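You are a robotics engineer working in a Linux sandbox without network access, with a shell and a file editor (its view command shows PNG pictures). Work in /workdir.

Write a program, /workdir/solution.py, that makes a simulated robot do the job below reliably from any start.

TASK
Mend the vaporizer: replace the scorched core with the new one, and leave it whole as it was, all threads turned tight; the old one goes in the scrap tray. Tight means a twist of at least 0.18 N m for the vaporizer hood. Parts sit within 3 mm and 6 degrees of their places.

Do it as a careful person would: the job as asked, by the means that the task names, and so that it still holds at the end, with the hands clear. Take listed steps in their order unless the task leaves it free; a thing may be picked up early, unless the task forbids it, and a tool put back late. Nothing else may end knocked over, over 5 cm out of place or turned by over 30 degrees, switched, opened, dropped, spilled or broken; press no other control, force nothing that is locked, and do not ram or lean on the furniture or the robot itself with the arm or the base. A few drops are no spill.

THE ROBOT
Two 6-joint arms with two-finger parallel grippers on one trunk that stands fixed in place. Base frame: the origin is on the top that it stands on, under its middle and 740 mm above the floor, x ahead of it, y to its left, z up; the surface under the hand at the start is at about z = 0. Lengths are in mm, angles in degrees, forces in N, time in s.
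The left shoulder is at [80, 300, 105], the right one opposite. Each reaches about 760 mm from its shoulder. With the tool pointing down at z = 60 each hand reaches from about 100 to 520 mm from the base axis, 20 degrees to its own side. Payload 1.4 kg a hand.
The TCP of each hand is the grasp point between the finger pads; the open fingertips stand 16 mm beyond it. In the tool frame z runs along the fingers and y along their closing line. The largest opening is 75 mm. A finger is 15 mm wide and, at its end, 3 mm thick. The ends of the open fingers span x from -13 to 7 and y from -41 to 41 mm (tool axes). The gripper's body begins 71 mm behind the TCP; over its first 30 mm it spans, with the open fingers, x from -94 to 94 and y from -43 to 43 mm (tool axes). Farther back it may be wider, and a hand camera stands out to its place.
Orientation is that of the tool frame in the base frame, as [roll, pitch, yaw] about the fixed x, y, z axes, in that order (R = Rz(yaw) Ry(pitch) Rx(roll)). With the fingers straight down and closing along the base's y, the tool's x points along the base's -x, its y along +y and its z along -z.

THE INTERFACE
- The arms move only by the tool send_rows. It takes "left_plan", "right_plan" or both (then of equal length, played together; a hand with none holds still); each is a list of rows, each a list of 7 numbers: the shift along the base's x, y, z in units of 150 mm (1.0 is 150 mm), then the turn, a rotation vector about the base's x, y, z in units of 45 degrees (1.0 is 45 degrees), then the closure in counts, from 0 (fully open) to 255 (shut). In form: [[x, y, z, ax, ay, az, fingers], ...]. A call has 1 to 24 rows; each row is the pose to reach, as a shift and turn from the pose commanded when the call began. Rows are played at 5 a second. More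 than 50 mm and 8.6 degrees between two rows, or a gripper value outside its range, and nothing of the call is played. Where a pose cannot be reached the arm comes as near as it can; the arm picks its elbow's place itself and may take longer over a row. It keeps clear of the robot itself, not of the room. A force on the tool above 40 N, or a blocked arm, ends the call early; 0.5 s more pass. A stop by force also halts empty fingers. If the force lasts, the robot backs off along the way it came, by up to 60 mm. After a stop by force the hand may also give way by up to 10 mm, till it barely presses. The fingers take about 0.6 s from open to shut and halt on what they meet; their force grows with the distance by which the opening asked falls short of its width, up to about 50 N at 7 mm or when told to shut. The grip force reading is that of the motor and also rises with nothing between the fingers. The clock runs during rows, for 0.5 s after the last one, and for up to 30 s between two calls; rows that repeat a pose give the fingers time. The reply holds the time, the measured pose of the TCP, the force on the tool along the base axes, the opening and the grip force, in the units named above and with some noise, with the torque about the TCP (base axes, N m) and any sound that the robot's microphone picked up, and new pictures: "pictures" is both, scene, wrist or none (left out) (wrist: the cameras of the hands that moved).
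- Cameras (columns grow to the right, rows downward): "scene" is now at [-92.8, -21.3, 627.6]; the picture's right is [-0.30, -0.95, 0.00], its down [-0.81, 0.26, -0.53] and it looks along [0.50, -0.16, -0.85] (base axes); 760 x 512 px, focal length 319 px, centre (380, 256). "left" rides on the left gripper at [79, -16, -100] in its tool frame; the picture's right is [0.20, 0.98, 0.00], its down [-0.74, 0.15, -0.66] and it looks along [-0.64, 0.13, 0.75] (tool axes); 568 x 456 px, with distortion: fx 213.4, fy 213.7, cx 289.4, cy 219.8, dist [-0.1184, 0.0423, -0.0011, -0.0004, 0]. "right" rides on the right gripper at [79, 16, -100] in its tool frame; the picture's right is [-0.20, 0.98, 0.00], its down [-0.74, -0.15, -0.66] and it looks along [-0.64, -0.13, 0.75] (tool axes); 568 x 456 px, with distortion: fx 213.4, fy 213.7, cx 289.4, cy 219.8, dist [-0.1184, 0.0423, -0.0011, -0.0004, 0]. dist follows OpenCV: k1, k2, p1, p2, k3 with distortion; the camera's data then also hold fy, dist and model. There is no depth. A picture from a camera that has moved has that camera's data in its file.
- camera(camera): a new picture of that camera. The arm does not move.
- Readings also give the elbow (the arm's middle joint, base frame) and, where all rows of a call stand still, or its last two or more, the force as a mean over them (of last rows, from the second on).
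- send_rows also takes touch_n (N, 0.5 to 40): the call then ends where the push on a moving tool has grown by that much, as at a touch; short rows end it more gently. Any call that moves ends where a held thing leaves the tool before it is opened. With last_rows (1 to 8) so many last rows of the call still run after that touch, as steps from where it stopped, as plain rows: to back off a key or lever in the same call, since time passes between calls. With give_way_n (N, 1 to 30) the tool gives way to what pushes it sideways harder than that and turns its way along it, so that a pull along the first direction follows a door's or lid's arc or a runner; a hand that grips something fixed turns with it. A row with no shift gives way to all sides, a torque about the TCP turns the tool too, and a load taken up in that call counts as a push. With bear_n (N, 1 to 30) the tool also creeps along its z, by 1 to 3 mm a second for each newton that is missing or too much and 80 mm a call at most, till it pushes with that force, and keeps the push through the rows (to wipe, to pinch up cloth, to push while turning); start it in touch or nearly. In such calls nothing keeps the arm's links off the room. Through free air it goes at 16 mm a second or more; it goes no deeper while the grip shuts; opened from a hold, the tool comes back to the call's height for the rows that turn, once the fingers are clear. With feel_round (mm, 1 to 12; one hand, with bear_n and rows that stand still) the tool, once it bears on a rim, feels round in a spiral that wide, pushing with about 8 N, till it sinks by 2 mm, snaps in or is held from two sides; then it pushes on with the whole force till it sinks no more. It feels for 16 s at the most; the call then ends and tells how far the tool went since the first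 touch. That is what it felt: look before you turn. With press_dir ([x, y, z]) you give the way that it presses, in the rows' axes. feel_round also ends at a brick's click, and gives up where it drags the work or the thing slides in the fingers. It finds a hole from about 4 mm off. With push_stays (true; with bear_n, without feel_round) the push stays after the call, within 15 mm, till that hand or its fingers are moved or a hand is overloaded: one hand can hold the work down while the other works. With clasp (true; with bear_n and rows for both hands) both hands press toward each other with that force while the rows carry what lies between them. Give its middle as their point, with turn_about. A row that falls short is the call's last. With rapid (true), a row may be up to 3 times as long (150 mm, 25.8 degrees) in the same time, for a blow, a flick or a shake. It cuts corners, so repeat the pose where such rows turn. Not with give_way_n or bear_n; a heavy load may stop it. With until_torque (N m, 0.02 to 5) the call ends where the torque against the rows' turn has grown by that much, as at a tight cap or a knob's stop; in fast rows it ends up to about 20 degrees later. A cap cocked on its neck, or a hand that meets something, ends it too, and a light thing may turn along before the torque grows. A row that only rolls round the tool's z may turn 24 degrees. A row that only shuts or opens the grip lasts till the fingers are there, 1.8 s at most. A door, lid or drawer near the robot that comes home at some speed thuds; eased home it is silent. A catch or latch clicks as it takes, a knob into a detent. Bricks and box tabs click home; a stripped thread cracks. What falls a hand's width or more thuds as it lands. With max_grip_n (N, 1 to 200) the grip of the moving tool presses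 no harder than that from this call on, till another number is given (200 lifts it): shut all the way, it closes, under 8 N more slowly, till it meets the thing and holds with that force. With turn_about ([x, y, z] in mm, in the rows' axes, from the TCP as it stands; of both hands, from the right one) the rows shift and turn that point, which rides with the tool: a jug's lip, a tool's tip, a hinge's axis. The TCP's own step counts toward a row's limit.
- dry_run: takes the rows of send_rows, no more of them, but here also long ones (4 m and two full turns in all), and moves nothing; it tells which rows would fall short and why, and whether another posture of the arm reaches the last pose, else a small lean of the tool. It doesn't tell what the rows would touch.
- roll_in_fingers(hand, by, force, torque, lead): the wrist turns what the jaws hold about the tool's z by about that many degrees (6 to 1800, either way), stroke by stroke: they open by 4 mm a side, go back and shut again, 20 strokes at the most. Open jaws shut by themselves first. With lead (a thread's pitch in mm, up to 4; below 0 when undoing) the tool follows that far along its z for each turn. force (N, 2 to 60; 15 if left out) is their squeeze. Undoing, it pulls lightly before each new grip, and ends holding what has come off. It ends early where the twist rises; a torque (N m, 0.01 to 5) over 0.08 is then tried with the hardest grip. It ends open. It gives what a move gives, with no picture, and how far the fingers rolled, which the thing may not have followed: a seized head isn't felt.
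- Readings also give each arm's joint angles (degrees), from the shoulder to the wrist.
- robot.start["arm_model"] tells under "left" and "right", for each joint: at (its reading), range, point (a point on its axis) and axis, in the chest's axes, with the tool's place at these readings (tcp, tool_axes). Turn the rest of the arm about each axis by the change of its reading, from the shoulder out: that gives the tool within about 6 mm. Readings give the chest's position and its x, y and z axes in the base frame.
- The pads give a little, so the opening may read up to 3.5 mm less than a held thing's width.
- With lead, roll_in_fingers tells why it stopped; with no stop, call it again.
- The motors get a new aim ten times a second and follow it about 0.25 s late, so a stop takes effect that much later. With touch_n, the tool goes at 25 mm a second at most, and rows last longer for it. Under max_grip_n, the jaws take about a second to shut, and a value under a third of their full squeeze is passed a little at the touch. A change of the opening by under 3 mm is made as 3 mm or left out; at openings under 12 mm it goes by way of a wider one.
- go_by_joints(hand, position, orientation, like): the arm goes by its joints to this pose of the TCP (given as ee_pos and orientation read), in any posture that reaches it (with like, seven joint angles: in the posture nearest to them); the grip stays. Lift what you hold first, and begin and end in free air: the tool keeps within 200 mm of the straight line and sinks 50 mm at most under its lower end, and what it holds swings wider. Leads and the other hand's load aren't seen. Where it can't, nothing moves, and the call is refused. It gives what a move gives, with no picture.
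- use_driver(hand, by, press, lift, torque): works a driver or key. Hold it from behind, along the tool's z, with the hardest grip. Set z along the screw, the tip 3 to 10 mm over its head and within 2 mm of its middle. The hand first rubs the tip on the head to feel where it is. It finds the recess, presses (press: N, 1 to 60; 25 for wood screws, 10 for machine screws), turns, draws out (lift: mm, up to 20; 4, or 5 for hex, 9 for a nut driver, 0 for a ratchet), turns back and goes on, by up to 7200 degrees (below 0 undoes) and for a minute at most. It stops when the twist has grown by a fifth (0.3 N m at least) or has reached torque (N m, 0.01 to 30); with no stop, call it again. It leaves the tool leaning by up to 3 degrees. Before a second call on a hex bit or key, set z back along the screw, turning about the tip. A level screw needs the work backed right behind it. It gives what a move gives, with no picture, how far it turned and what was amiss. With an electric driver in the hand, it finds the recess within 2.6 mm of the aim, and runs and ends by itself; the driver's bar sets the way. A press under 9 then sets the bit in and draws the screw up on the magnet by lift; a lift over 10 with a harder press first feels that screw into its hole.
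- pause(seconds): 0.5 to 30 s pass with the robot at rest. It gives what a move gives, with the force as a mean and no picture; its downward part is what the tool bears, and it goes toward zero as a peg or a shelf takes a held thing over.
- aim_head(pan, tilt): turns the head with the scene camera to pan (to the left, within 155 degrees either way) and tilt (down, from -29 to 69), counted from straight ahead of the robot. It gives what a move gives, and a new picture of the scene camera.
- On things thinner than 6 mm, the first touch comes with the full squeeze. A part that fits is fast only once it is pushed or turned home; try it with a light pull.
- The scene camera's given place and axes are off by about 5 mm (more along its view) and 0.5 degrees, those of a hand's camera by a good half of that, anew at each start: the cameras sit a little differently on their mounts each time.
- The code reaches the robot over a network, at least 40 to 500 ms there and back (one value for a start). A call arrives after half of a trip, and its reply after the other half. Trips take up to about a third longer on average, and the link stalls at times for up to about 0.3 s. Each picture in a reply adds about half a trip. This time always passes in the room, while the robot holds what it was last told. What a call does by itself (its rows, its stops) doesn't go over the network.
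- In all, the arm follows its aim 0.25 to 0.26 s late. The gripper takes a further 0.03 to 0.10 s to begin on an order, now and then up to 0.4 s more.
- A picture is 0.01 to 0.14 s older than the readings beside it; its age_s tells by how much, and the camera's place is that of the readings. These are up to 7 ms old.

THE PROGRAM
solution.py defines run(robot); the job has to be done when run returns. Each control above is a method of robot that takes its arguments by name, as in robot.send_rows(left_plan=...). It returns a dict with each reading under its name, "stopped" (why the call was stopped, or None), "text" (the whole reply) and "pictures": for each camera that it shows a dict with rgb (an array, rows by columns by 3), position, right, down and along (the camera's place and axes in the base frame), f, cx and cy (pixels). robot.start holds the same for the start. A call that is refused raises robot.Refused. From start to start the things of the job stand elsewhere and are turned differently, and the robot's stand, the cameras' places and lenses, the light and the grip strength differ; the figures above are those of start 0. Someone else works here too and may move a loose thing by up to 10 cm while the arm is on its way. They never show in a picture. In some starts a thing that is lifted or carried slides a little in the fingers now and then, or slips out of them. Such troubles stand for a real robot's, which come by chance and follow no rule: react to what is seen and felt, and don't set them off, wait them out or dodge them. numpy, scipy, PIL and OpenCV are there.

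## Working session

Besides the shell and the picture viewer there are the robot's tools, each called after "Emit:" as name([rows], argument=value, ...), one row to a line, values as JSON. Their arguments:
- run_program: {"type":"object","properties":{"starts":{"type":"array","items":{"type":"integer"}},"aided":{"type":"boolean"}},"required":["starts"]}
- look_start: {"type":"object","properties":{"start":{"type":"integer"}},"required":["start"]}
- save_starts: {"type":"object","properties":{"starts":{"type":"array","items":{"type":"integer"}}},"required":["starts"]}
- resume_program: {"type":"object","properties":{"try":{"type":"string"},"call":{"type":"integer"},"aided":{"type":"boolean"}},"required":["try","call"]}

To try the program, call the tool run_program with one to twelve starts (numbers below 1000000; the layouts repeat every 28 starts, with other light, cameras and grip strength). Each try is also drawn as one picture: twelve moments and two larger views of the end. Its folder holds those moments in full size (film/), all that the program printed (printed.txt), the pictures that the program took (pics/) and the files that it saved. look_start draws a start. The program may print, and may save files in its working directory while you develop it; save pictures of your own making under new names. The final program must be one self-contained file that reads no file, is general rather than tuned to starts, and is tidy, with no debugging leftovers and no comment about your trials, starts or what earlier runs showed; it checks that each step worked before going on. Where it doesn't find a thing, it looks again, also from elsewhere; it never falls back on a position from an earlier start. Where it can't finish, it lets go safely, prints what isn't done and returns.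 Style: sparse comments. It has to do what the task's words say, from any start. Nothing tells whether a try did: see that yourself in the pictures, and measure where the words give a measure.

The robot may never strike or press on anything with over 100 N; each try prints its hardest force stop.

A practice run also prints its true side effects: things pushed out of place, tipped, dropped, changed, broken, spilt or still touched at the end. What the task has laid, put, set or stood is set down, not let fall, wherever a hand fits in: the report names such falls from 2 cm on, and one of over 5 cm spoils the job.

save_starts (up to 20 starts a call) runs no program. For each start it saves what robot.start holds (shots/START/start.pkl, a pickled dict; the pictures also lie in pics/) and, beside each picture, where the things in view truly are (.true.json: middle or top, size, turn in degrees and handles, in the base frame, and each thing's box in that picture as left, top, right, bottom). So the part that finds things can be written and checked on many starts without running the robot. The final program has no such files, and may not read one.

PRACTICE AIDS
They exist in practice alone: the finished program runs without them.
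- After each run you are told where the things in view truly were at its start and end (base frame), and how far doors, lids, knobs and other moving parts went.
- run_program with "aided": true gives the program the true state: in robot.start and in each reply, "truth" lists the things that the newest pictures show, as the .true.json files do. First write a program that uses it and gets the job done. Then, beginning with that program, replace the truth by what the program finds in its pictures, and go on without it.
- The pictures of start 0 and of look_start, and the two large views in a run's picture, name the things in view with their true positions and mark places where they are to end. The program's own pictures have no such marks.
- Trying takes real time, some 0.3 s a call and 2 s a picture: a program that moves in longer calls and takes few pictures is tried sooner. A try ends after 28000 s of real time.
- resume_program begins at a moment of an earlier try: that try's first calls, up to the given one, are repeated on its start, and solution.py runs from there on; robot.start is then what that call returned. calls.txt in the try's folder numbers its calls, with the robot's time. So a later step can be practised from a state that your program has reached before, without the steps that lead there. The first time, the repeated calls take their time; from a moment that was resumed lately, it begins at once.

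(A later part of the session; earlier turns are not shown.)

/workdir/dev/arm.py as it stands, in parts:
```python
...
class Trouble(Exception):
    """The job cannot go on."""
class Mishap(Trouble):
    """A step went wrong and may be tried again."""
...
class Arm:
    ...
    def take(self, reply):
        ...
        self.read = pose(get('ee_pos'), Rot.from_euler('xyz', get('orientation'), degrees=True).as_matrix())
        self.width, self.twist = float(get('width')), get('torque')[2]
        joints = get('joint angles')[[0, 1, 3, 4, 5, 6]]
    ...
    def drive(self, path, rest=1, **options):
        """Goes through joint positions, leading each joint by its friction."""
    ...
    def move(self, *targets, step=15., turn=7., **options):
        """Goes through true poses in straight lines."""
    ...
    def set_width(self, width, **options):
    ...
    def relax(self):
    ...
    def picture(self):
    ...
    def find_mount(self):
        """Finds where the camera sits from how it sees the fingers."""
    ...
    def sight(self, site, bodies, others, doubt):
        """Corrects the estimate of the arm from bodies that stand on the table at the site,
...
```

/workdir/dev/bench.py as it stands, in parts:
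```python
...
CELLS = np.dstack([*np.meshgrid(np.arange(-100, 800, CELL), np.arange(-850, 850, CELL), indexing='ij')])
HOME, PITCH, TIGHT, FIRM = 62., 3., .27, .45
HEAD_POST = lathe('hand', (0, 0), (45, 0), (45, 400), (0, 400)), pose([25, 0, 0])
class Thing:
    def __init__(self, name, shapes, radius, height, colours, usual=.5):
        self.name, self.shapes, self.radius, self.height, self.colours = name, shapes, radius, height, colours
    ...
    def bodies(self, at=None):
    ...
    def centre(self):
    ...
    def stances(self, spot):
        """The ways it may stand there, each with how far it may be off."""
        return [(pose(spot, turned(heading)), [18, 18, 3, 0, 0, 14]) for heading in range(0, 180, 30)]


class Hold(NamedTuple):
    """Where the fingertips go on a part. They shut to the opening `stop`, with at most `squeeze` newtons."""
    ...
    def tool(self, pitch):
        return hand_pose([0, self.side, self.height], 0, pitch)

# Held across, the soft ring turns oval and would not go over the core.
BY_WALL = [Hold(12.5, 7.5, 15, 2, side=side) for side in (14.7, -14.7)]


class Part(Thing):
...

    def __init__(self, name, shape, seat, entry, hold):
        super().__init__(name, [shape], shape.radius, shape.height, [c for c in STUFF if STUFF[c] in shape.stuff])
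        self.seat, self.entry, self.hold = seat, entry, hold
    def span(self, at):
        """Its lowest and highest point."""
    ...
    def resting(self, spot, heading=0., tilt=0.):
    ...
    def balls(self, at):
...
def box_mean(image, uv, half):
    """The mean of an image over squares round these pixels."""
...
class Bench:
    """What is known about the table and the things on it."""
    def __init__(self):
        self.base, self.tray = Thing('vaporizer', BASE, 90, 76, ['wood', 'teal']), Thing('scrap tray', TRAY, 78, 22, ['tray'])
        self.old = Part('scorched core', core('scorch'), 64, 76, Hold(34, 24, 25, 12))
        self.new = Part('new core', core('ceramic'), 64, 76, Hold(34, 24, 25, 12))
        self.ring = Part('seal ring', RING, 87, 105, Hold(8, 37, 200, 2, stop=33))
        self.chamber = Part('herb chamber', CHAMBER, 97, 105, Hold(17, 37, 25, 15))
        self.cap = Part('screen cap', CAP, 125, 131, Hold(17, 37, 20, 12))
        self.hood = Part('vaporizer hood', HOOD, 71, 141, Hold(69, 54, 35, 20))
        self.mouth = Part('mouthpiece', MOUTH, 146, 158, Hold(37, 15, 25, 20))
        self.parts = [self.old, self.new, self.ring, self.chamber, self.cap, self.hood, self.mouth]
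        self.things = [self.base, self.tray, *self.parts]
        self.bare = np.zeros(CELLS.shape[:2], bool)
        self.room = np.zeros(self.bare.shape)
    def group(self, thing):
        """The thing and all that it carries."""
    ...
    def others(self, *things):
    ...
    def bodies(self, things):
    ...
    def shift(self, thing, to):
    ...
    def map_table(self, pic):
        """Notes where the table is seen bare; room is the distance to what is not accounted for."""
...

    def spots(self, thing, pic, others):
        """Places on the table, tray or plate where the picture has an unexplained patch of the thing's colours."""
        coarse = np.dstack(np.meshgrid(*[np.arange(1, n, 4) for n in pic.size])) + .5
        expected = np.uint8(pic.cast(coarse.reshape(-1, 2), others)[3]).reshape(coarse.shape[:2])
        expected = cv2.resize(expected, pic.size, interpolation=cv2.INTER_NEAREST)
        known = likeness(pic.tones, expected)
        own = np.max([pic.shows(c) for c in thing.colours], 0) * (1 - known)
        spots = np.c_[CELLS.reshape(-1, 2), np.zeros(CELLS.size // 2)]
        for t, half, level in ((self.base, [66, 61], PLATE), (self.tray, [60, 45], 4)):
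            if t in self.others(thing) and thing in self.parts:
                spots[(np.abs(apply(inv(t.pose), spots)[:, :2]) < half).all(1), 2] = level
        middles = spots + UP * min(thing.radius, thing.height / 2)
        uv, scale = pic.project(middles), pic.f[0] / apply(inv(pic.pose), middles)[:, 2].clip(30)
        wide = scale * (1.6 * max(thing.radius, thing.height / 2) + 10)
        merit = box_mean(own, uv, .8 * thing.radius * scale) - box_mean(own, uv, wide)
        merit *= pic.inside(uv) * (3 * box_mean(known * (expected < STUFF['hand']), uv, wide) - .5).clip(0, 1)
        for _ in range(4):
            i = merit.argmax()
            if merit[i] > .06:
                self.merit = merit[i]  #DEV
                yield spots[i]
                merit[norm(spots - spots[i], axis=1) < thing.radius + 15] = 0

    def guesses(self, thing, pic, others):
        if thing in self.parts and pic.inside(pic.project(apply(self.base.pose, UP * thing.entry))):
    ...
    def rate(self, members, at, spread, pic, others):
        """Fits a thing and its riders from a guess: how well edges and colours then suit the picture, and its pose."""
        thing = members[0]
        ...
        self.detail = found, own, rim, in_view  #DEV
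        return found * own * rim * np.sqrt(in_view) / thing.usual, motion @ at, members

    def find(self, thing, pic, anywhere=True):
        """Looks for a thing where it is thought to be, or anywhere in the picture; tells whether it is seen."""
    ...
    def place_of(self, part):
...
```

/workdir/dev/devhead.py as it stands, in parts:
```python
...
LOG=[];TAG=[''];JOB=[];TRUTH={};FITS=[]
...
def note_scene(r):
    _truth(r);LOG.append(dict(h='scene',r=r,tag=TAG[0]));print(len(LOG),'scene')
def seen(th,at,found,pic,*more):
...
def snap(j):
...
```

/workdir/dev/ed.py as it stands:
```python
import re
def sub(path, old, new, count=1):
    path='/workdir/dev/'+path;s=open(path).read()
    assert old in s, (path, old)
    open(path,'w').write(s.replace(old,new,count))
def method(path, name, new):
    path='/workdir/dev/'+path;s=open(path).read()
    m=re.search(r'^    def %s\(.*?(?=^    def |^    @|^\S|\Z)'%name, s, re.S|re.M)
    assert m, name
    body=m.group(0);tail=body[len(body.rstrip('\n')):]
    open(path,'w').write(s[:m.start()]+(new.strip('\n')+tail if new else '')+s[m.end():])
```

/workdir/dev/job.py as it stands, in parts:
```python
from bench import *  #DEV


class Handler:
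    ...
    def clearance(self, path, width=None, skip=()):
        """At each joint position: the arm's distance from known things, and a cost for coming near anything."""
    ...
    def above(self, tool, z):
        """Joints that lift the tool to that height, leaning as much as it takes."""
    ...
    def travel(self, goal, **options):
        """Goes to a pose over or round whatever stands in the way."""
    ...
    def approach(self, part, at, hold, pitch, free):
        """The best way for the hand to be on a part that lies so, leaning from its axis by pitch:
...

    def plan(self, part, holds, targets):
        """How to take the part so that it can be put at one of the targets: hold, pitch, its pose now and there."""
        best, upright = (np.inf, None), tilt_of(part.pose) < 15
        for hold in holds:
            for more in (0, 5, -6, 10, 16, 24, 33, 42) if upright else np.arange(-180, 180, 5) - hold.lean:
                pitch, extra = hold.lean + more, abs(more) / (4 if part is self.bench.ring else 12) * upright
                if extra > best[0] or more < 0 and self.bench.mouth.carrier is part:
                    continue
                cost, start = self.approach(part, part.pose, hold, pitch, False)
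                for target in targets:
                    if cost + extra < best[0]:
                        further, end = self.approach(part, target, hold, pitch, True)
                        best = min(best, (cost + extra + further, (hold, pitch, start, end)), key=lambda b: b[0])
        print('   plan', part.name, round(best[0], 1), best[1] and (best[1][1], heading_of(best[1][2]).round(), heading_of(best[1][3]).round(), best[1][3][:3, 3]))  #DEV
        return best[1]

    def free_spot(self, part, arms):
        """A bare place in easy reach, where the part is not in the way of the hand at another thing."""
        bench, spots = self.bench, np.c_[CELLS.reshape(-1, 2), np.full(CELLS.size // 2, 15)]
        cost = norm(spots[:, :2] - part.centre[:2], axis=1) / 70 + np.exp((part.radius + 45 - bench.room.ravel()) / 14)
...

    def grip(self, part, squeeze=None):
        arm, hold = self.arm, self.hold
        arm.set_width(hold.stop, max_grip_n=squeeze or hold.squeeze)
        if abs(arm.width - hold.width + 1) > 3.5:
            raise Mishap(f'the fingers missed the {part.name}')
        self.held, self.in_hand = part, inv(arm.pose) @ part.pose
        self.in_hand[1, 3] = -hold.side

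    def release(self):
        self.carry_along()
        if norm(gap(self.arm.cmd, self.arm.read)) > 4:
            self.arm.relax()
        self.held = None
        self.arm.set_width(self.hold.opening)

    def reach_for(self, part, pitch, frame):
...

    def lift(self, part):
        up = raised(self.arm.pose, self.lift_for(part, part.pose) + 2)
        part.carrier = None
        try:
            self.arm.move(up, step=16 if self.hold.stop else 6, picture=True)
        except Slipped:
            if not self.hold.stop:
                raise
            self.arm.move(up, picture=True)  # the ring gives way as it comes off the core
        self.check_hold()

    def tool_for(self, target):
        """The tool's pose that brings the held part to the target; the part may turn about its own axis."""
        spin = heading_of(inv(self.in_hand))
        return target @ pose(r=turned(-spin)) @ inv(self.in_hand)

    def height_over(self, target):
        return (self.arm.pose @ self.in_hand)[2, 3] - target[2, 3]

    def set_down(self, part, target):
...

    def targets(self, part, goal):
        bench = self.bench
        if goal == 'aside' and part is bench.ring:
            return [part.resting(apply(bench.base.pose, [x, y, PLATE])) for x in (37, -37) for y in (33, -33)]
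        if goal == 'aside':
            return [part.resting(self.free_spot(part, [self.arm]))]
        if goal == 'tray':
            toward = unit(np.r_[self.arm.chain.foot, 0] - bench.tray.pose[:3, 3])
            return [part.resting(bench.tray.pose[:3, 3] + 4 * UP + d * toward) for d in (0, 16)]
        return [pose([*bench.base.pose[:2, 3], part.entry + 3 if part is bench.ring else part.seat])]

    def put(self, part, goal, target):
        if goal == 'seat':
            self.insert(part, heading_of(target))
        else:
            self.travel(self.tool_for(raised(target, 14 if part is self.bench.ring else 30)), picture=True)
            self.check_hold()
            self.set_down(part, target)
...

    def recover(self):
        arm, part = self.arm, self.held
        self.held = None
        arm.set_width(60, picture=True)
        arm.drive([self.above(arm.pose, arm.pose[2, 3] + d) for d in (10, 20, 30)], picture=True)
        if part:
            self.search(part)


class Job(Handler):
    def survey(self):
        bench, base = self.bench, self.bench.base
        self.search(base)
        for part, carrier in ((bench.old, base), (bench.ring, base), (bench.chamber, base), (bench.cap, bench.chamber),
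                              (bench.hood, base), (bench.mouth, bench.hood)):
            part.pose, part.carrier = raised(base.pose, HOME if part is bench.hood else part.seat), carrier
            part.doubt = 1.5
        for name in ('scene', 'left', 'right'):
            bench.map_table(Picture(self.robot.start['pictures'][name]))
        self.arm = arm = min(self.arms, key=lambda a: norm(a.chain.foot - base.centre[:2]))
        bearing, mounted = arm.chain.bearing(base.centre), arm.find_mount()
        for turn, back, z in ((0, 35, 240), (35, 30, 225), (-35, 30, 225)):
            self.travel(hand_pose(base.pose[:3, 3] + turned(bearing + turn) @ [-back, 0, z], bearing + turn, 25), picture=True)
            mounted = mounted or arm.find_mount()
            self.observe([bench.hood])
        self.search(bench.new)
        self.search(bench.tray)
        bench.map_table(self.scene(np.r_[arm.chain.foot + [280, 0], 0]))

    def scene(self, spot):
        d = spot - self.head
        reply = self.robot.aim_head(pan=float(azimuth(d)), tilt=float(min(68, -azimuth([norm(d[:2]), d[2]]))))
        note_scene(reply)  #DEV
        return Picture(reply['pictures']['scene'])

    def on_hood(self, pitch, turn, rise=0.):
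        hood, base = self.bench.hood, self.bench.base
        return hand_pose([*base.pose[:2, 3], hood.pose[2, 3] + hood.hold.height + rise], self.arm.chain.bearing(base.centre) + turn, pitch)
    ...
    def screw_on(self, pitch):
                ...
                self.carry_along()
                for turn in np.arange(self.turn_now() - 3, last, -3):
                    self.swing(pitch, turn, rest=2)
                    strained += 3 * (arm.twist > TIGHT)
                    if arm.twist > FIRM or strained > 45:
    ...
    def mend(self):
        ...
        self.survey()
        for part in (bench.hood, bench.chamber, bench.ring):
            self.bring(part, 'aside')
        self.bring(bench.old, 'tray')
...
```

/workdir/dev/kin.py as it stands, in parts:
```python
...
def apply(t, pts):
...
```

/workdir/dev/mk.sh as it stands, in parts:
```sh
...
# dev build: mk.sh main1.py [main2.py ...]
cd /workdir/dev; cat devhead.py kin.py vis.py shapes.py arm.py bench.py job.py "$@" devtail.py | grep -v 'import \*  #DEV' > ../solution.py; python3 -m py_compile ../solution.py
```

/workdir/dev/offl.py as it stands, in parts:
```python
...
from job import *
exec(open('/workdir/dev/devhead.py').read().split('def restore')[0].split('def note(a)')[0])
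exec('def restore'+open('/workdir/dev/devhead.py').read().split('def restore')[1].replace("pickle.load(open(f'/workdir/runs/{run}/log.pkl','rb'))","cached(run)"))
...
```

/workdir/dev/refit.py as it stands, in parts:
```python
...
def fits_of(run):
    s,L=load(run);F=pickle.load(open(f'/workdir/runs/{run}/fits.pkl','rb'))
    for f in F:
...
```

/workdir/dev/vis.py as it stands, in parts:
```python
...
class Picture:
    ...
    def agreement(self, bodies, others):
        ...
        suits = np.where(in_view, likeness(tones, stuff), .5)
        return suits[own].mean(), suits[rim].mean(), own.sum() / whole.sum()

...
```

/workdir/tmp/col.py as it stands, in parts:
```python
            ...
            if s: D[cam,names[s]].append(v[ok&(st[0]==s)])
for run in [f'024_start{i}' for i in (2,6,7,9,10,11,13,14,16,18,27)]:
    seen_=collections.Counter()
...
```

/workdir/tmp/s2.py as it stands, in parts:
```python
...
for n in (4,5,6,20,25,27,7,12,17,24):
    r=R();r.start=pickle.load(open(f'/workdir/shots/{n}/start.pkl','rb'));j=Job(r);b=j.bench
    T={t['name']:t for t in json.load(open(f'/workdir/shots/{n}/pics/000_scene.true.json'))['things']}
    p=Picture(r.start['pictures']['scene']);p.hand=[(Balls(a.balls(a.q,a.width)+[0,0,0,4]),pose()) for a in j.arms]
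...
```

```bash
cd /workdir/dev; python3 - <<'E'
from ed import *
sub('arm.py',"self.width, self.twist = float(get('width')), get('torque')[2]","self.width, self.force, self.twist = float(get('width')), float(get('finger_force')), get('torque')[2]")
method('job.py','observe','''
    def arms_as_bodies(self, arms):
        return [(Balls(arm.balls(arm.q, arm.width) + [0, 0, 0, 3]), pose()) for arm in arms]

    def scene(self, spot):
        d = spot - self.head
        reply = self.robot.aim_head(pan=float(azimuth(d)), tilt=float(min(68, -azimuth([norm(d[:2]), d[2]]))))
        note_scene(reply)  #DEV
        return self.scene_picture(reply)

    def scene_picture(self, reply):
        pic = Picture(reply['pictures']['scene'])
        pic.hand = self.arms_as_bodies(self.arms)
        self.bench.map_table(pic)
        return pic

    def observe(self, along=()):
        """A picture from the hand. Near the vaporizer it also serves to correct the arm's estimate."""
        arm, bench, base = self.arm, self.bench, self.bench.base
        arm.picture()
        self.carry_along()
        if norm(arm.pose[:2, 3] - base.pose[:2, 3]) < 70 and not base.lost:
            site = arm.sight(base.pose, bench.bodies([base, *along]), bench.bodies(bench.others(base, *along)), base.doubt)
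            if site is None:
                base.lost = True
                raise Mishap('the vaporizer is not where it was')
            bench.shift(base, site)
            base.doubt = .5
            self.carry_along()
        pic = arm.picture()
        pic.hand += self.arms_as_bodies([self.idle])
        bench.map_table(pic)
        return pic

    def lookout(self, bearing):
        return hand_pose(np.r_[self.arm.chain.foot, 0] + turned(bearing) @ [230, 0, 250], bearing, 35)

    def views(self, near):
        yield self.observe()
        yield self.scene(near)
        for turn in (0, 40, -40, 80, -80):
            self.travel(self.lookout(np.clip(self.arm.chain.bearing(near) + turn, -70, 70)), picture=True)
            yield self.observe()
            yield self.scene(near)

    def search(self, thing):
        """Looks for a thing from one place after another."""
        near = thing.centre if thing.pose[0, 3] else np.r_[self.arm.chain.foot * .6 + [330, 0], 0]
        if not any(self.bench.find(thing, pic) for pic in self.views(near)):
            raise Trouble(f'the {thing.name} is nowhere to be seen')
''')
method('job.py','look_at','''
    def look_at(self, part):
        """Holds the hand over a part and finds its exact pose, wherever it has got to."""
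        arm, bench = self.arm, self.bench
        for _ in range(6):
            if part.lost:
                self.search(part)
            top = max(t.span(t.pose)[1] for t in bench.group(part)) + 22 + 60 * (part.doubt > 7)
            far = norm(part.centre[:2] - arm.chain.foot)
            view = hand_pose([*part.centre[:2], max(top, 50)], arm.chain.bearing(part.centre), 15 + max(0, far - 420) / 6)
            if norm(gap(arm.pose, view)[:3]) > 20:
                self.travel(self.clear_of_things(view), picture=True)
            pic, sure = self.observe(), part.doubt < 7
            part.lost = not (sure and bench.find(part, pic, False) or bench.find(part, pic))
            if sure and not part.lost and norm(part.centre[:2] - view[:2, 3]) < 30:
                return
        raise Trouble(f'the {part.name} cannot be made out')

    def clear_of_things(self, tool):
        """The pose, raised till the hand is well clear."""
        for z in np.arange(tool[2, 3], 260, 15):
            q = self.above(tool, z)
            if q is None or self.clearance([q])[0][0] > 10:
                return raised(tool, z - tool[2, 3])
        return raised(tool, max(0, 260 - tool[2, 3]))
''')
method('job.py','examine','')
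s=open('job.py').read()
i=s.index('    def scene(self, spot):',s.index('class Job'));k=s.index('    def on_hood')
open('job.py','w').write(s[:i]+s[k:])
method('job.py','survey','''
    def survey(self):
        """Finds the things, picks the arm and learns how it is bent by looking at the vaporizer from three sides."""
        bench, base = self.bench, self.bench.base
        if not bench.find(base, self.scene_picture(self.robot.start)):
            self.search(base)
        self.arm = arm = min(self.arms, key=lambda a: norm(a.chain.foot - base.centre[:2]))
        for other in self.arms:
            bench.map_table(other.picture())
        mounted, sides = arm.find_mount(), [(-35, 30, 225), (35, 30, 225), (0, 35, 240)]
        for _ in range(7):
            if base.lost:
                self.search(base)
            turn, back, z = sides[-1]
            heading = arm.chain.bearing(base.centre) + turn
            with suppress(Mishap):
                self.travel(hand_pose(base.pose[:3, 3] + turned(heading) @ [-back, 0, z], heading, 25), picture=True)
                mounted = mounted or arm.find_mount()
                pic = self.observe([bench.hood])
                sides.pop()
                for thing in (bench.tray, bench.new):
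                    if thing.lost:
                        bench.find(thing, pic)
            if not sides:
                return
        raise Trouble('the vaporizer cannot be made out')
''')
sub('job.py','from bench import *  #DEV\n','from bench import *  #DEV\nfrom contextlib import suppress\n')
sub('bench.py','''        self.bare = np.zeros(''','''        for part, carrier in ((self.old, self.base), (self.ring, self.base), (self.chamber, self.base),
                              (self.cap, self.chamber), (self.hood, self.base), (self.mouth, self.hood)):
            part.pose, part.carrier = pose(UP * (HOME if part is self.hood else part.seat)), carrier
            part.doubt, part.lost = 1.5, False
        self.bare = np.zeros(''')
sub('devhead.py',"LOG.append(dict(h='scene',r=r,tag=TAG[0]))","LOG.append(dict(h='scene',r=r,tag=TAG[0],snap=snap(JOB[0])))")
E
cat > ../tmp/s3.py <<'E'
import sys;sys.path.insert(0,'/workdir/dev')
from offl import *
import collections,time
D=collections.defaultdict(list)
for run in [f'024_start{i}' for i in sys.argv[1:]]:
    F=pickle.load(open(f'/workdir/runs/{run}/fits.pkl','rb'));done=set()
    for f in F:
        s,L=cached(run);l=L[f['call']-1]
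        if l['held'] or (f['name'],l['tag'],round(f['at'][2,3]/30)) in done: continue
        done.add((f['name'],l['tag'],round(f['at'][2,3]/30)))
        j,l,p=at_call(run,f['call']);b=j.bench;th=[t for t in b.things if t.name==f['name']][0];p.pose=f['cam']
        for t in b.things: t.pose=f['things'][t.name];t.usual=1
        b.find(th,p,False);m=LAST['merit'];d=b.detail;at=LAST['at']
        for t in b.things: t.pose=f['things'][t.name]
        g=b.group(th);o=p.hand+b.bodies(b.others(*g));t0=time.time()
        R=[b.rate(g,*x,p,o) for x in b.guesses(th,p,o)]
        ok=lambda r:norm(r[1][:3,3]-at[:3,3])<4 and tilt_of(inv(at)@r[1])<8
        near=lambda r:norm(apply(r[1],UP*th.height/2)-apply(at,UP*th.height/2))<30
        print(run[4:],f['call'],th.name[-7:],int(at[2,3]),f'{m:.2f}',np.round(d,2),'search',*[f'{max([r[0] for r in R if c(r)],default=0):.2f}' for c in (ok,lambda r:near(r) and not ok(r),lambda r:not near(r))],len(R),round(time.time()-t0),flush=True)
E
python3 ../tmp/s3.py 7 10 > ../tmp/o1.txt & python3 ../tmp/s3.py 14 27 > ../tmp/o2.txt; wait; cat ../tmp/o1.txt ../tmp/o2.txt | sort -k3,5
```

```text
MOVED leaflet [457.0, 68.0, 133.0] [599.0, 279.0, 133.0] -49.0 -87.0
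MOVED leaflet [554.0, 45.0, 133.0] [553.0, 492.0, 133.0] -87.0 -89.0
start14 77 al ring 0 0.24 [0.92 0.89 0.29 1.  ] search 0.24 0.24 0.00 11 0
start14 99 al ring 0 0.24 [0.92 0.88 0.3  1.  ] search 0.24 0.24 0.00 11 0
start7 108 al ring 57 0.30 [0.91 0.74 0.46 0.92] search 0.28 0.29 0.04 55 1
start7 83 al ring 57 0.29 [0.88 0.76 0.43 0.98] search 0.29 0.29 0.00 55 1
start10 68 al ring 86 0.48 [0.89 0.86 0.75 0.69] search 0.49 0.20 0.00 44 1
start14 66 al ring 86 0.49 [0.95 0.89 0.7  0.69] search 0.49 0.26 0.11 55 1
start7 120 al ring 86 0.38 [0.82 0.78 0.78 0.59] search 0.40 0.15 0.03 55 1
start14 111 al ring 87 0.38 [0.92 0.73 0.69 0.68] search 0.38 0.24 0.05 55 1
start27 67 al ring 87 0.47 [0.92 0.91 0.68 0.69] search 0.48 0.20 0.00 55 1
start7 66 al ring 87 0.49 [0.89 0.86 0.77 0.69] search 0.50 0.16 0.00 55 1
start10 67 chamber -1 0.23 [0.68 0.41 0.83 1.  ] search 0.00 0.00 0.21 44 1
start14 65 chamber -1 0.50 [0.76 0.75 0.88 1.  ] search 0.00 0.00 0.15 44 2
start14 112 chamber 0 0.48 [0.77 0.73 0.86 0.99] search 0.00 0.00 0.13 44 1
start7 65 chamber 0 0.53 [0.78 0.73 0.92 1.  ] search 0.00 0.00 0.19 44 2
start7 121 chamber 0 0.54 [0.8  0.75 0.91 1.  ] search 0.00 0.00 0.36 44 2
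start27 66 chamber 1 0.35 [0.72 0.62 0.79 1.  ] search 0.00 0.00 0.40 44 2
start10 55 chamber 96 0.41 [0.73 0.71 0.8  1.  ] search 0.41 0.00 0.27 46 2
start14 54 chamber 96 0.51 [0.77 0.89 0.74 1.  ] search 0.50 0.00 0.15 46 2
start27 55 chamber 97 0.30 [0.7  0.86 0.5  1.  ] search 0.30 0.09 0.19 46 2
start7 54 chamber 97 0.45 [0.82 0.72 0.75 1.  ] search 0.45 0.00 0.21 46 2
start14 123 chamber 97 0.58 [0.86 0.9  0.75 1.  ] search 0.58 0.00 0.23 46 2
start7 132 chamber 98 0.37 [0.83 0.58 0.78 1.  ] search 0.37 0.00 0.12 46 2
start7 95 ed core 1 0.52 [0.8  0.87 0.81 0.85] search 0.54 0.40 0.00 11 1
start14 88 ed core 4 0.26 [0.58 0.84 0.56 0.91] search 0.25 0.18 0.00 22 1
start14 78 ed core 64 0.66 [0.92 0.91 0.8  1.  ] search 0.68 0.36 0.00 46 2
start7 84 ed core 64 0.61 [0.82 0.87 0.85 1.  ] search 0.66 0.41 0.00 46 1
start14 124 er hood -1 0.46 [0.73 0.79 0.8  1.  ] search 0.46 0.18 0.00 44 3
start7 133 er hood -1 0.48 [0.67 0.74 0.97 1.  ] search 0.47 0.24 0.00 44 3
start10 54 er hood 0 0.36 [0.65 0.72 0.78 1.  ] search 0.37 0.16 0.00 44 2
start14 53 er hood 0 0.45 [0.72 0.78 0.81 1.  ] search 0.46 0.18 0.00 44 2
start27 54 er hood 0 0.50 [0.7  0.76 0.93 1.  ] search 0.50 0.23 0.00 44 2
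start7 53 er hood 0 0.43 [0.62 0.74 0.94 1.  ] search 0.42 0.26 0.00 44 3
start10 5 er hood 61 0.55 [0.73 0.82 0.91 1.  ] search 0.55 0.18 0.06 54 3
start14 5 er hood 61 0.50 [0.78 0.8  0.79 1.  ] search 0.51 0.19 0.00 54 3
start27 5 er hood 61 0.40 [0.77 0.8  0.64 1.  ] search 0.40 0.20 0.04 54 3
start7 5 er hood 62 0.48 [0.75 0.82 0.77 1.  ] search 0.48 0.23 0.06 54 3
start7 96 ew core 0 0.72 [0.88 0.87 0.94 1.  ] search 0.72 0.50 0.23 44 1
start14 89 ew core 1 0.85 [0.94 0.97 0.93 1.  ] search 0.84 0.53 0.17 44 2
start14 98 ew core 64 0.78 [0.94 0.92 0.92 1.  ] search 0.79 0.00 0.29 46 1
start7 107 ew core 66 0.72 [0.87 0.98 0.84 1.  ] search 0.74 0.00 0.14 46 2
MOVED scrap tray [328.0, -433.0, 11.0] [385.0, -134.0, 11.0] -153.0 -66.0
MOVED scrap tray [541.0, -284.0, 11.0] [439.0, -228.0, 11.0] 132.0 -87.0
MOVED desk vaporizer [246.0, -145.0, 38.0] [316.0, 325.0, 38.0] -121.0 -75.0
MOVED desk vaporizer [305.0, -177.0, 38.0] [217.0, 198.0, 38.0] 9.0 -86.0
```

```bash
cd /workdir/dev; python3 - <<'E'
from ed import *
sub('vis.py','''        return suits[own].mean(), suits[rim].mean(), own.sum() / whole.sum()''','''        unlike = 1 - np.max([likeness(tones, s) for s in np.unique(stuff[own])], 0)
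        return suits[own].mean(), np.maximum(suits, .6 * unlike)[rim].mean(), own.sum() / whole.sum()''')
method('bench.py','spots','''
    def spots(self, thing, pic, others):
        """Places on the table, tray or plate where the picture has an unexplained patch of the thing's colours."""
        coarse = np.dstack(np.meshgrid(*[np.arange(1.5, n, 4) for n in pic.size]))
        expected = np.uint8(pic.cast(coarse.reshape(-1, 2), others)[3]).reshape(coarse.shape[:2])
        expected = cv2.resize(expected, pic.size, interpolation=cv2.INTER_NEAREST)
        known = likeness(pic.tones, expected)
        spots = np.c_[CELLS.reshape(-1, 2), np.zeros(CELLS.size // 2)]
        for t, half, level in ((self.base, [66, 61], PLATE), (self.tray, [60, 45], 4)):
            if thing in self.parts and not t.lost:
                spots[(np.abs(apply(inv(t.pose), spots)[:, :2]) < half).all(1), 2] = level
        middles = spots + UP * min(thing.radius, thing.height / 2)
        uv, scale = pic.project(middles), pic.f[0] / apply(inv(pic.pose), middles)[:, 2].clip(30)
        wide = scale * (1.6 * max(thing.radius, thing.height / 2) + 10)
        free = pic.inside(uv) * (3 * box_mean(known * (expected < STUFF['hand']), uv, wide) - .5).clip(0, 1)
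        for colour in thing.colours:
            own = pic.shows(colour) * (1 - known)
            patch = box_mean(own, uv, .8 * thing.radius * scale) - 2 * box_mean(own, uv, wide)
            for _ in range(3):
                i = (patch * free).argmax()
                if patch[i] * free[i] > .04:
                    yield spots[i]
                    free[norm(spots - spots[i], axis=1) < thing.radius + 8] = 0
''')
sub('bench.py','return found * own * rim * np.sqrt(in_view) / thing.usual, motion @ at, members','''away = norm((apply(motion @ at, UP * thing.height / 2) - thing.centre)[:2])
        merit = found ** 2 * own * rim * np.sqrt(in_view) / thing.usual * (1 + .7 * np.exp(-(away / 50) ** 2))
        return Sighting(merit, motion @ at, members, max(2.5, (norm(at[:3, 3] - pic.pose[:3, 3]) - 140) / 35))''')
sub('bench.py','''        """Fits a thing and its riders from a guess: how well edges and colours then suit the picture, and its pose."""''','''        """Fits a thing and its riders from a guess, and rates how well edges and colours then suit the picture."""''')
method('bench.py','find','''
    def sight(self, thing, pic):
        """The best match for a thing in a picture."""
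        group = self.group(thing)
        others = pic.hand + self.bodies(self.others(*group))
        lying = 8 < tilt_of(thing.pose) < 172
        tilt, off = 2.5 * (lying or thing.pose[2, 3] > 13), thing.doubt
        guesses = list(self.guesses(thing, pic, others))
        if not thing.lost:
            guesses.append((thing.pose, [off, off, 2, tilt, tilt, 6 * lying] if thing in self.parts else [8, 8, 0, 0, 0, 4]))
        sets = [group] + [[thing]] * (thing in self.parts and len(group) > 1)
        best = max([self.rate(members, *guess, pic, others) for guess in guesses for members in sets],
                   key=lambda s: s.merit, default=Sighting(0, thing.pose, group, 0))
        seen(thing, best.pose, best.merit, pic, 'any', len(best.members))  #DEV
        return best

    def accept(self, thing, sighting, least=.55):
        thing.lost = sighting.merit < least
        if thing.lost:
            return False
        for t in set(self.group(thing)) - set(sighting.members):
            t.lost, t.carrier = True, None
        flipped = thing is self.ring and tilt_of(sighting.pose) > 100
        self.shift(thing, sighting.pose @ pose(UP * thing.height, turned(0, 180)) if flipped else sighting.pose)
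        on_base = thing in self.parts and thing.span(thing.pose)[0] > PLATE - 8
        thing.doubt, thing.carrier = sighting.doubt, self.base if on_base else None
        return True

    def find(self, thing, pic):
        return self.accept(thing, self.sight(thing, pic))
''')
sub('bench.py','class Hold(NamedTuple):','''class Sighting(NamedTuple):
    """merit: about 1 for a usual match. members: the thing and the riders seen on it."""
    merit: float
    pose: np.ndarray
    members: list
    doubt: float


class Hold(NamedTuple):''')
sub('bench.py','[18, 18, 3, 0, 0, 14]','[18, 18, 0, 0, 0, 14]')
sub('bench.py','colours, usual=.5):','colours, usual):')
sub('bench.py','''    def __init__(self, name, shape, seat, entry, hold):
        super().__init__(name, [shape], shape.radius, shape.height, [c for c in STUFF if STUFF[c] in shape.stuff])''','''    def __init__(self, name, shape, colours, usual, seat, entry, hold):
        super().__init__(name, [shape], shape.radius, shape.height, colours, usual)''')
sub('bench.py',"self.base, self.tray = Thing('vaporizer', BASE, 90, 76, ['wood', 'teal']), Thing('scrap tray', TRAY, 78, 22, ['tray'])","self.base = Thing('vaporizer', BASE, 90, 76, ['wood', 'teal'], .2)\n        self.tray = Thing('scrap tray', TRAY, 78, 22, ['tray'], .35)")
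for a,b in (("core('scorch'),","['scorch'], .45,"),("core('ceramic'),","['ceramic'], .65,"),("ring', RING,","['red'], .45,"),("chamber', CHAMBER,","['gold', 'black', 'steel'], .35,"),("cap', CAP,","['gold'], .45,"),("hood', HOOD,","['teal'], .3,"),("piece', MOUTH,","['wood', 'black'], .35,")): sub('bench.py',a,a+' '+b)
method('job.py','search','''
    def search(self, thing):
        """Looks for a thing from one place after another, and grows less particular as it goes."""
        near = thing.centre if thing.pose[0, 3] else np.r_[self.arm.chain.foot * .6 + [330, 0], 0]
        sightings = []
        for pic in self.views(near):
            sightings.append(self.bench.sight(thing, pic))
            if self.bench.accept(thing, max(sightings, key=lambda s: s.merit), max(.45, 1 - .08 * len(sightings))):
                return
        raise Trouble(f'the {thing.name} is nowhere to be seen')
''')
sub('job.py','''            pic, sure = self.observe(), part.doubt < 7
            part.lost = not (sure and bench.find(part, pic, False) or bench.find(part, pic))
            if sure and not part.lost and norm(part.centre[:2] - view[:2, 3]) < 30:
''','''            close = part.doubt < 7
            if bench.find(part, self.observe()) and close and norm(part.centre[:2] - view[:2, 3]) < 30:
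''')
sub('bench.py',"Hold(8, 37, 200, 2, stop=33)","Hold(8.3, 37, 200, 2, stop=34.3)")
sub('bench.py',"for side in (14.7, -14.7)]\n","for side in (14.7, -14.7)]\nDEEP = [Hold(height, 37, 200, 2, stop=33) for height in (1, 4, 7)]\n")
method('job.py','plan','''
    def plan(self, part, holds, targets):
        """How to take the part so that it can be put at one of the targets, which come with a cost:
        the hold, the pitch, and the part's pose now and there."""
        best, upright, ring = (np.inf, None), tilt_of(part.pose) < 15, part is self.bench.ring
        for hold in holds:
            for more in (0, 5, -6, 10, 16, 24, 33, 42) if upright else np.arange(-180, 180, 4) - hold.lean:
                pitch = hold.lean + more
                extra = abs(more) / ((4 if ring else 12) if upright else (20 if ring else 200))
                if extra > best[0] or upright and more < 0 and self.bench.mouth.carrier is part:
                    continue
                cost, start = self.approach(part, part.pose, hold, pitch, False)
                for price, target in targets:
                    if cost + extra + price < best[0]:
                        further, end = self.approach(part, target, hold, pitch, True)
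                        best = min(best, (cost + extra + price + further, (hold, pitch, start, end)), key=lambda b: b[0])
        print('   plan', part.name, round(best[0], 1), best[1] and (best[1][0].height, best[1][1], heading_of(best[1][2]).round(), heading_of(best[1][3]).round(), tilt_of(best[1][3]).round(), best[1][3][:3, 3]))  #DEV
        return best[1]
''')
method('job.py','targets','''
    def targets(self, part, goal):
        bench, tilt = self.bench, tilt_of(part.pose)
        if goal == 'seat':
            return [(0, pose([*bench.base.pose[:2, 3], part.entry + 3 if part is bench.ring else part.seat]))]
        if goal == 'tray':
            middle = bench.tray.pose[:3, 3] + 4 * UP
            toward = unit(np.r_[self.arm.chain.foot, 4] - middle)
            return [(d / 20 + t / 60, part.resting(middle + d * toward, 0, t))
                    for d in (0, 16) for t in (0, 90, 180) if abs(t - tilt) < 100]
        plate = [apply(bench.base.pose, [x, y, PLATE]) for x in (37, -37) for y in (33, -33)]
        table = self.free_spot(part, [self.arm])
        if part is bench.ring:
            return [(0, part.resting(spot)) for spot in plate] + [(12, part.resting(table))]
        askew = [] if tilt < 30 else [(3, 7), (30, 96)] if part is bench.mouth else [(2, 8), (5, 15), (30, 92)]
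        return [(price, part.resting(table, 0, t)) for price, t in [(0, 0)] + askew]
''')
method('job.py','grip','''
    def grip(self, part, squeeze=None):
        arm, hold, ask = self.arm, self.hold, self.hold.stop
        arm.set_width(ask, max_grip_n=squeeze or hold.squeeze)
        for _ in range(5 * (hold is self.bench.ring.hold)):
            if abs(arm.force - NIP) < 2.5 or arm.width < 34.7:
                break
            ask += (arm.force - NIP) / 8
            arm.set_width(43)
            arm.set_width(ask)
        if abs(arm.width - hold.width + 1) > 3.5 + bool(hold.stop):
            raise Mishap(f'the fingers missed the {part.name}')
        self.held, self.in_hand, self.taken_at = part, inv(arm.pose) @ part.pose, arm.pose
        self.in_hand[1, 3] = -hold.side
''')
sub('bench.py','HOME, PITCH, TIGHT, FIRM = 62., 3., .27, .45','HOME, PITCH, TIGHT, FIRM, NIP = 62., 3., .27, .45, 8.5')
sub('bench.py',"return hand_pose([0, self.side, self.height], 0, pitch)","corner = 7 * abs(np.sin(np.radians(pitch))) * bool(self.stop)\n        return hand_pose([0, self.side, self.height + corner], 0, pitch)")
method('job.py','lift','''
    def lift(self, part):
        arm, up = self.arm, raised(self.arm.pose, self.lift_for(part, part.pose) + 2)
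        part.carrier = None
        try:
            arm.move(up, step=self.lift_step if self.hold.stop else 6, picture=True)
        except Slipped:
            if not self.hold.stop:
                raise
            with suppress(Slipped):  # the ring gives way as it comes off the core
                arm.move(up, picture=True)
        if self.hold.stop and arm.force > 4.5:
            arm.move(self.taken_at, step=3)
            self.held = None
            part.hold = part.hold._replace(height=part.hold.height + 1)
            raise Mishap('the core came along with the ring')
        self.check_hold()
    lift_step = 16  #DEV
''')
method('job.py','bring','''
    def transfer(self, part, goal):
        """Takes the part and puts it at the goal; one that does not stand upright is stood on the table first."""
        bench, place = self.bench, self.bench.place_of(part)
        if goal == 'seat' and (tilt_of(part.pose) > 12 or part is bench.ring and place != 'aside'):
            goal = 'aside'
        holds = [part.hold]
        if part is bench.ring and place != 'seat':
            holds = BY_WALL if goal == 'seat' else DEEP
        plan = self.plan(part, holds, self.targets(part, goal))
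        if plan is None:
            raise Trouble(f'the {part.name} cannot be taken from where it is')
        self.hold, pitch, start, end = plan
        self.reach_for(part, pitch, start)
        if part is bench.hood and place == 'seat':
            self.unscrew(pitch)
        else:
            self.grip(part)
        self.lift(part)
        self.put(part, goal, end)
        if part is bench.hood and goal == 'seat':
            self.screw_on(pitch)
        self.let_go(part)

    def bring(self, part, goal):
        """Gets a part into its seat, onto the table or into the tray, and sees that it is there."""
        bench = self.bench
        for _ in range(10):
            TAG[0] = part.name.split()[-1] + '>' + goal  #DEV
            try:
                for thing in [bench.base] + [bench.tray] * (goal == 'tray'):
                    if thing.lost:
                        self.search(thing)
                self.look_at(part)
                if bench.place_of(part) == goal:
                    return
                self.transfer(part, goal)
            except Mishap as mishap:
                print('MISHAP', mishap)  #DEV
                self.recover()
        raise Trouble(f'the {part.name} could not be brought to the {goal}')
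''')
method('job.py','recover','''
    def recover(self):
        """After a mishap: sets down what is still in the fingers, opens them and backs off."""
        arm, part = self.arm, self.held
        with suppress(Mishap):
            arm.relax()
            if part and self.gripping():
                self.back_off(self.lift_for(part, arm.pose @ self.in_hand))
                self.carry_along()
                spot = self.free_spot(part, [arm])
                target = moved(part.pose, [*(spot - part.centre)[:2], -part.span(part.pose)[0], 0, 0,
                                           arm.chain.bearing(spot) - heading_of(arm.pose)])
                self.travel(raised(target, 30) @ inv(self.in_hand))
                self.set_down(part, target @ pose(r=turned(heading_of(inv(self.in_hand)))))
                return self.let_go(part)
        self.carry_along()
        self.held = None
        if part:
            part.lost = True
        with suppress(Mishap):
            if self.hold and arm.width < self.hold.opening - 3:
                arm.set_width(self.hold.opening)
            self.back_off(30)

    def gripping(self):
        return abs(self.arm.width - self.hold.width + 1) < 4 and self.arm.force > 4.5

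    def back_off(self, by):
        arm = self.arm
        path = [self.above(arm.pose, arm.pose[2, 3] + d) for d in np.linspace(0, by, int(by / 10) + 2)[1:]]
        arm.drive([q for q in path if q is not None], picture=True)
''')
sub('job.py','''            self.check_hold()
            self.set_down(part, target)''','''            self.check_hold()
            if goal == 'tray':
                tray, before = self.bench.tray, self.bench.tray.centre
                if not self.bench.find(tray, self.observe()) or norm(tray.centre - before) > 30:
                    raise Mishap('the tray is not where it was')
                target = moved(target, tray.centre - before)
            self.set_down(part, target)''')
sub('job.py',"        for part in (bench.hood, bench.chamber, bench.ring):\n","        for thing in (bench.tray, bench.new):\n            if thing.lost:\n                self.search(thing)\n        self.scene(np.r_[self.arm.chain.foot + [280, 0], 0])\n        for part in (bench.hood, bench.chamber, bench.ring):\n")
sub('job.py',"np.arange(self.turn_now() - 3, last, -3)","np.arange(self.turn_now() - 3, last, -2)")
sub('job.py',"strained += 3 *","strained += 2 *")
E
cat > x12.py <<'E'
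def run(robot):
    j=Job(robot);JOB.append(j);b=j.bench;j.survey();a=j.arm
    rng=np.random.default_rng(int(abs(j.head.sum()*1000)))
    for th in (b.tray,b.new):
        if th.lost: j.search(th)
    j.scene(np.r_[a.chain.foot+[280,0],0])
    for p in (b.hood,b.chamber): j.bring(p,'aside')
    lift=j.lift;j.axis_under=lambda p:(.7*b.old.centre+.3*b.base.centre)[:2]
    def lift2(part):
        if not j.hold.stop: return lift(part)
        j.lift_step=rng.choice([10,16,45]);pre=(j.hold.height,j.lift_step,a.force,a.pose[2,3].round(1),tilt_of(part.pose).round())
        try: lift(part)
        finally:
            t=thing(a.reply,'seal ring');print('>> PULL',*pre,'->',a.width,a.force,t and (round(a.pose[2,3]-t['centre'][2],1),t['tilt']))
    j.lift=lift2
    try:
        for k in range(3):
            j.bring(b.ring,'aside')
            if k<2: j.bring(b.ring,'seat')
    except Trouble as t: print('>> TROUBLE',t)
    def shots(part):
        TAG[0]='data '+part.name;robot.pause(seconds=3);LOG.append(dict(LOG[-1],tag='pause'))
        j.scene(part.centre);T=[thing(LOG[-1]['r'],t.name) for t in b.group(part)]
        j.travel(j.lookout(np.clip(a.chain.bearing(part.centre),-70,70)),picture=True);T=[thing(a.reply,t.name) or x for t,x in zip(b.group(part),T)]
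        j.scene(part.centre);T=[thing(LOG[-1]['r'],t.name) or x for t,x in zip(b.group(part),T)]
        for th,t in zip(b.group(part),T):
            print('>> FELL',th.name,part.centre.round(),t and (t['centre'],t['tilt']))
            if t and 150<norm(t['centre'][:2]-a.chain.foot)<520 and t['centre'][2]>0:
                with suppress(Mishap):
                    j.travel(j.clear_of_things(hand_pose([*t['centre'][:2],max(50,t['foot_top_z'][1]+22)],a.chain.bearing(np.array(t['centre'])),20)),picture=True);j.observe()
    for part in (b.old,b.new,b.chamber,b.hood):
        TAG[0]='drop'
        try:
            j.look_at(part);j.hold,pitch,s,e=j.plan(part,[part.hold],j.targets(part,'seat'));j.reach_for(part,pitch,s);j.grip(part);j.lift(part)
            w=rng.choice([.1,.3,.6,1]);xy=w*j.free_spot(part,[a])[:2]+(1-w)*b.base.centre[:2]
            j.travel(j.tool_for(pose([*xy,(110 if w<.7 else 60)],e[:3,:3])),picture=True);j.check_hold();j.held=None;part.lost=True
            a.set_width(74);TAG[0]='data '+part.name;j.back_off(30);shots(part)
        except (Trouble,TypeError) as t: print('>> TROUBLE',t);j.recover()
    print('END')
E
./mk.sh x12.py
cat > ../tmp/s1.py <<'E'
import sys;sys.path.insert(0,'/workdir/dev')
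from offl import *
class R: pass
for n in map(int,sys.argv[1:]):
    r=R();r.start=pickle.load(open(f'/workdir/shots/{n}/start.pkl','rb'));j=Job(r);b=j.bench
    T={t['name']:t for t in json.load(open(f'/workdir/shots/{n}/pics/000_scene.true.json'))['things']}
    p=j.scene_picture(r.start);out=[];t0=time.time()
    for th in (b.base,b.tray,b.new):
        ok=b.find(th,p);t=T.get(TN.get(th.name,th.name));at=LAST['at']
        out.append(f"{LAST['merit']:.2f} e{norm(at[:2,3]-t['centre'][:2]) if t else 999:.0f} a{(wrap(2*(heading_of(at)-t['yaw']))/2 if th is not b.new else tilt_of(at)):.0f}")
    print(n,' | '.join(out),round(time.time()-t0),flush=True)
E
python3 ../tmp/s1.py $(seq 0 2 39) > ../tmp/o1.txt & python3 ../tmp/s1.py $(seq 1 2 39) > ../tmp/o2.txt; wait; sort -n ../tmp/o1.txt ../tmp/o2.txt | paste - -
```

```text
0 2.49 e2 a0 | 0.48 e4 a2 | 1.27 e1 a0 2	1 2.61 e6 a0 | 1.25 e7 a1 | 1.37 e6 a0 2
2 1.27 e7 a0 | 0.61 e8 a-1 | 1.27 e4 a0 2	3 2.75 e14 a0 | 1.00 e16 a-2 | 1.08 e14 a0 2
4 2.35 e2 a0 | 0.00 e473 a77 | 1.32 e3 a0 2	5 1.95 e5 a-0 | 1.28 e6 a-0 | 1.04 e16 a92 2
6 2.54 e7 a0 | 0.00 e692 a-64 | 0.32 e999 a97 2	7 2.82 e5 a-0 | 0.84 e6 a0 | 0.62 e9 a0 3
8 2.41 e3 a-0 | 1.49 e7 a1 | 1.28 e4 a0 2	9 2.17 e1 a-0 | 0.00 e608 a67 | 1.25 e2 a0 2
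10 1.92 e4 a1 | 1.26 e2 a-0 | 1.32 e0 a0 2	11 2.46 e13 a1 | 0.00 e599 a-53 | 1.18 e11 a0 2
12 3.15 e4 a0 | 1.57 e6 a-0 | 0.36 e791 a0 2	13 1.86 e7 a-0 | 0.48 e7 a4 | 1.13 e5 a0 2
14 2.14 e12 a0 | 0.00 e543 a-27 | 1.17 e17 a0 2	15 1.44 e15 a-0 | 0.58 e13 a-0 | 1.16 e12 a0 2
16 2.76 e5 a0 | 1.72 e4 a-0 | 1.24 e7 a0 2	17 1.96 e5 a0 | 0.37 e19 a-90 | 0.32 e339 a99 2
18 1.52 e5 a-0 | 1.41 e5 a-0 | 1.28 e5 a0 2	19 2.07 e10 a0 | 1.34 e8 a-0 | 1.02 e11 a180 2
20 2.61 e7 a0 | 0.46 e21 a-87 | 1.24 e6 a0 2	21 2.01 e5 a-0 | 1.39 e7 a-0 | 1.29 e5 a0 2
22 1.77 e8 a-1 | 0.95 e6 a-1 | 1.26 e8 a0 2	23 2.17 e10 a2 | 0.87 e18 a3 | 1.21 e12 a0 2
24 1.79 e3 a0 | 0.00 e695 a-59 | 0.09 e459 a99 2	25 2.05 e5 a1 | 0.15 e14 a88 | 1.14 e6 a0 2
26 2.61 e8 a0 | 0.00 e481 a40 | 1.25 e10 a0 3	27 0.93 e2 a1 | 0.64 e5 a-1 | 1.25 e4 a0 2
28 2.47 e9 a-0 | 0.00 e55 a-48 | 1.27 e13 a0 2	29 2.93 e9 a0 | 1.31 e14 a-0 | 1.39 e12 a0 2
30 1.67 e10 a-0 | 0.23 e10 a0 | 1.26 e10 a0 2	31 2.85 e7 a0 | 0.84 e21 a-89 | 0.98 e6 a0 2
32 1.88 e14 a0 | 0.00 e473 a77 | 1.27 e15 a0 2	33 1.41 e8 a-0 | 1.30 e11 a0 | 0.89 e11 a0 2
34 2.18 e5 a1 | 0.00 e692 a-64 | 0.19 e999 a97 2	35 2.12 e11 a0 | 1.07 e19 a1 | 0.32 e313 a94 2
36 2.52 e3 a0 | 1.02 e3 a-0 | 1.30 e4 a0 2	37 2.02 e8 a-1 | 0.00 e608 a67 | 1.24 e9 a0 2
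38 2.65 e7 a0 | 1.72 e8 a-0 | 1.33 e6 a0 2	39 2.40 e3 a-0 | 0.00 e599 a-53 | 1.03 e2 a0 2
```

```bash
cd /workdir/dev; sed -i "s/\['wood', 'teal'\], .2)/['wood', 'teal'], .27)/" bench.py; ./mk.sh x12.py; python3 -m pyflakes ../solution.py 2>/dev/null | head
```

```text
(no output)
```

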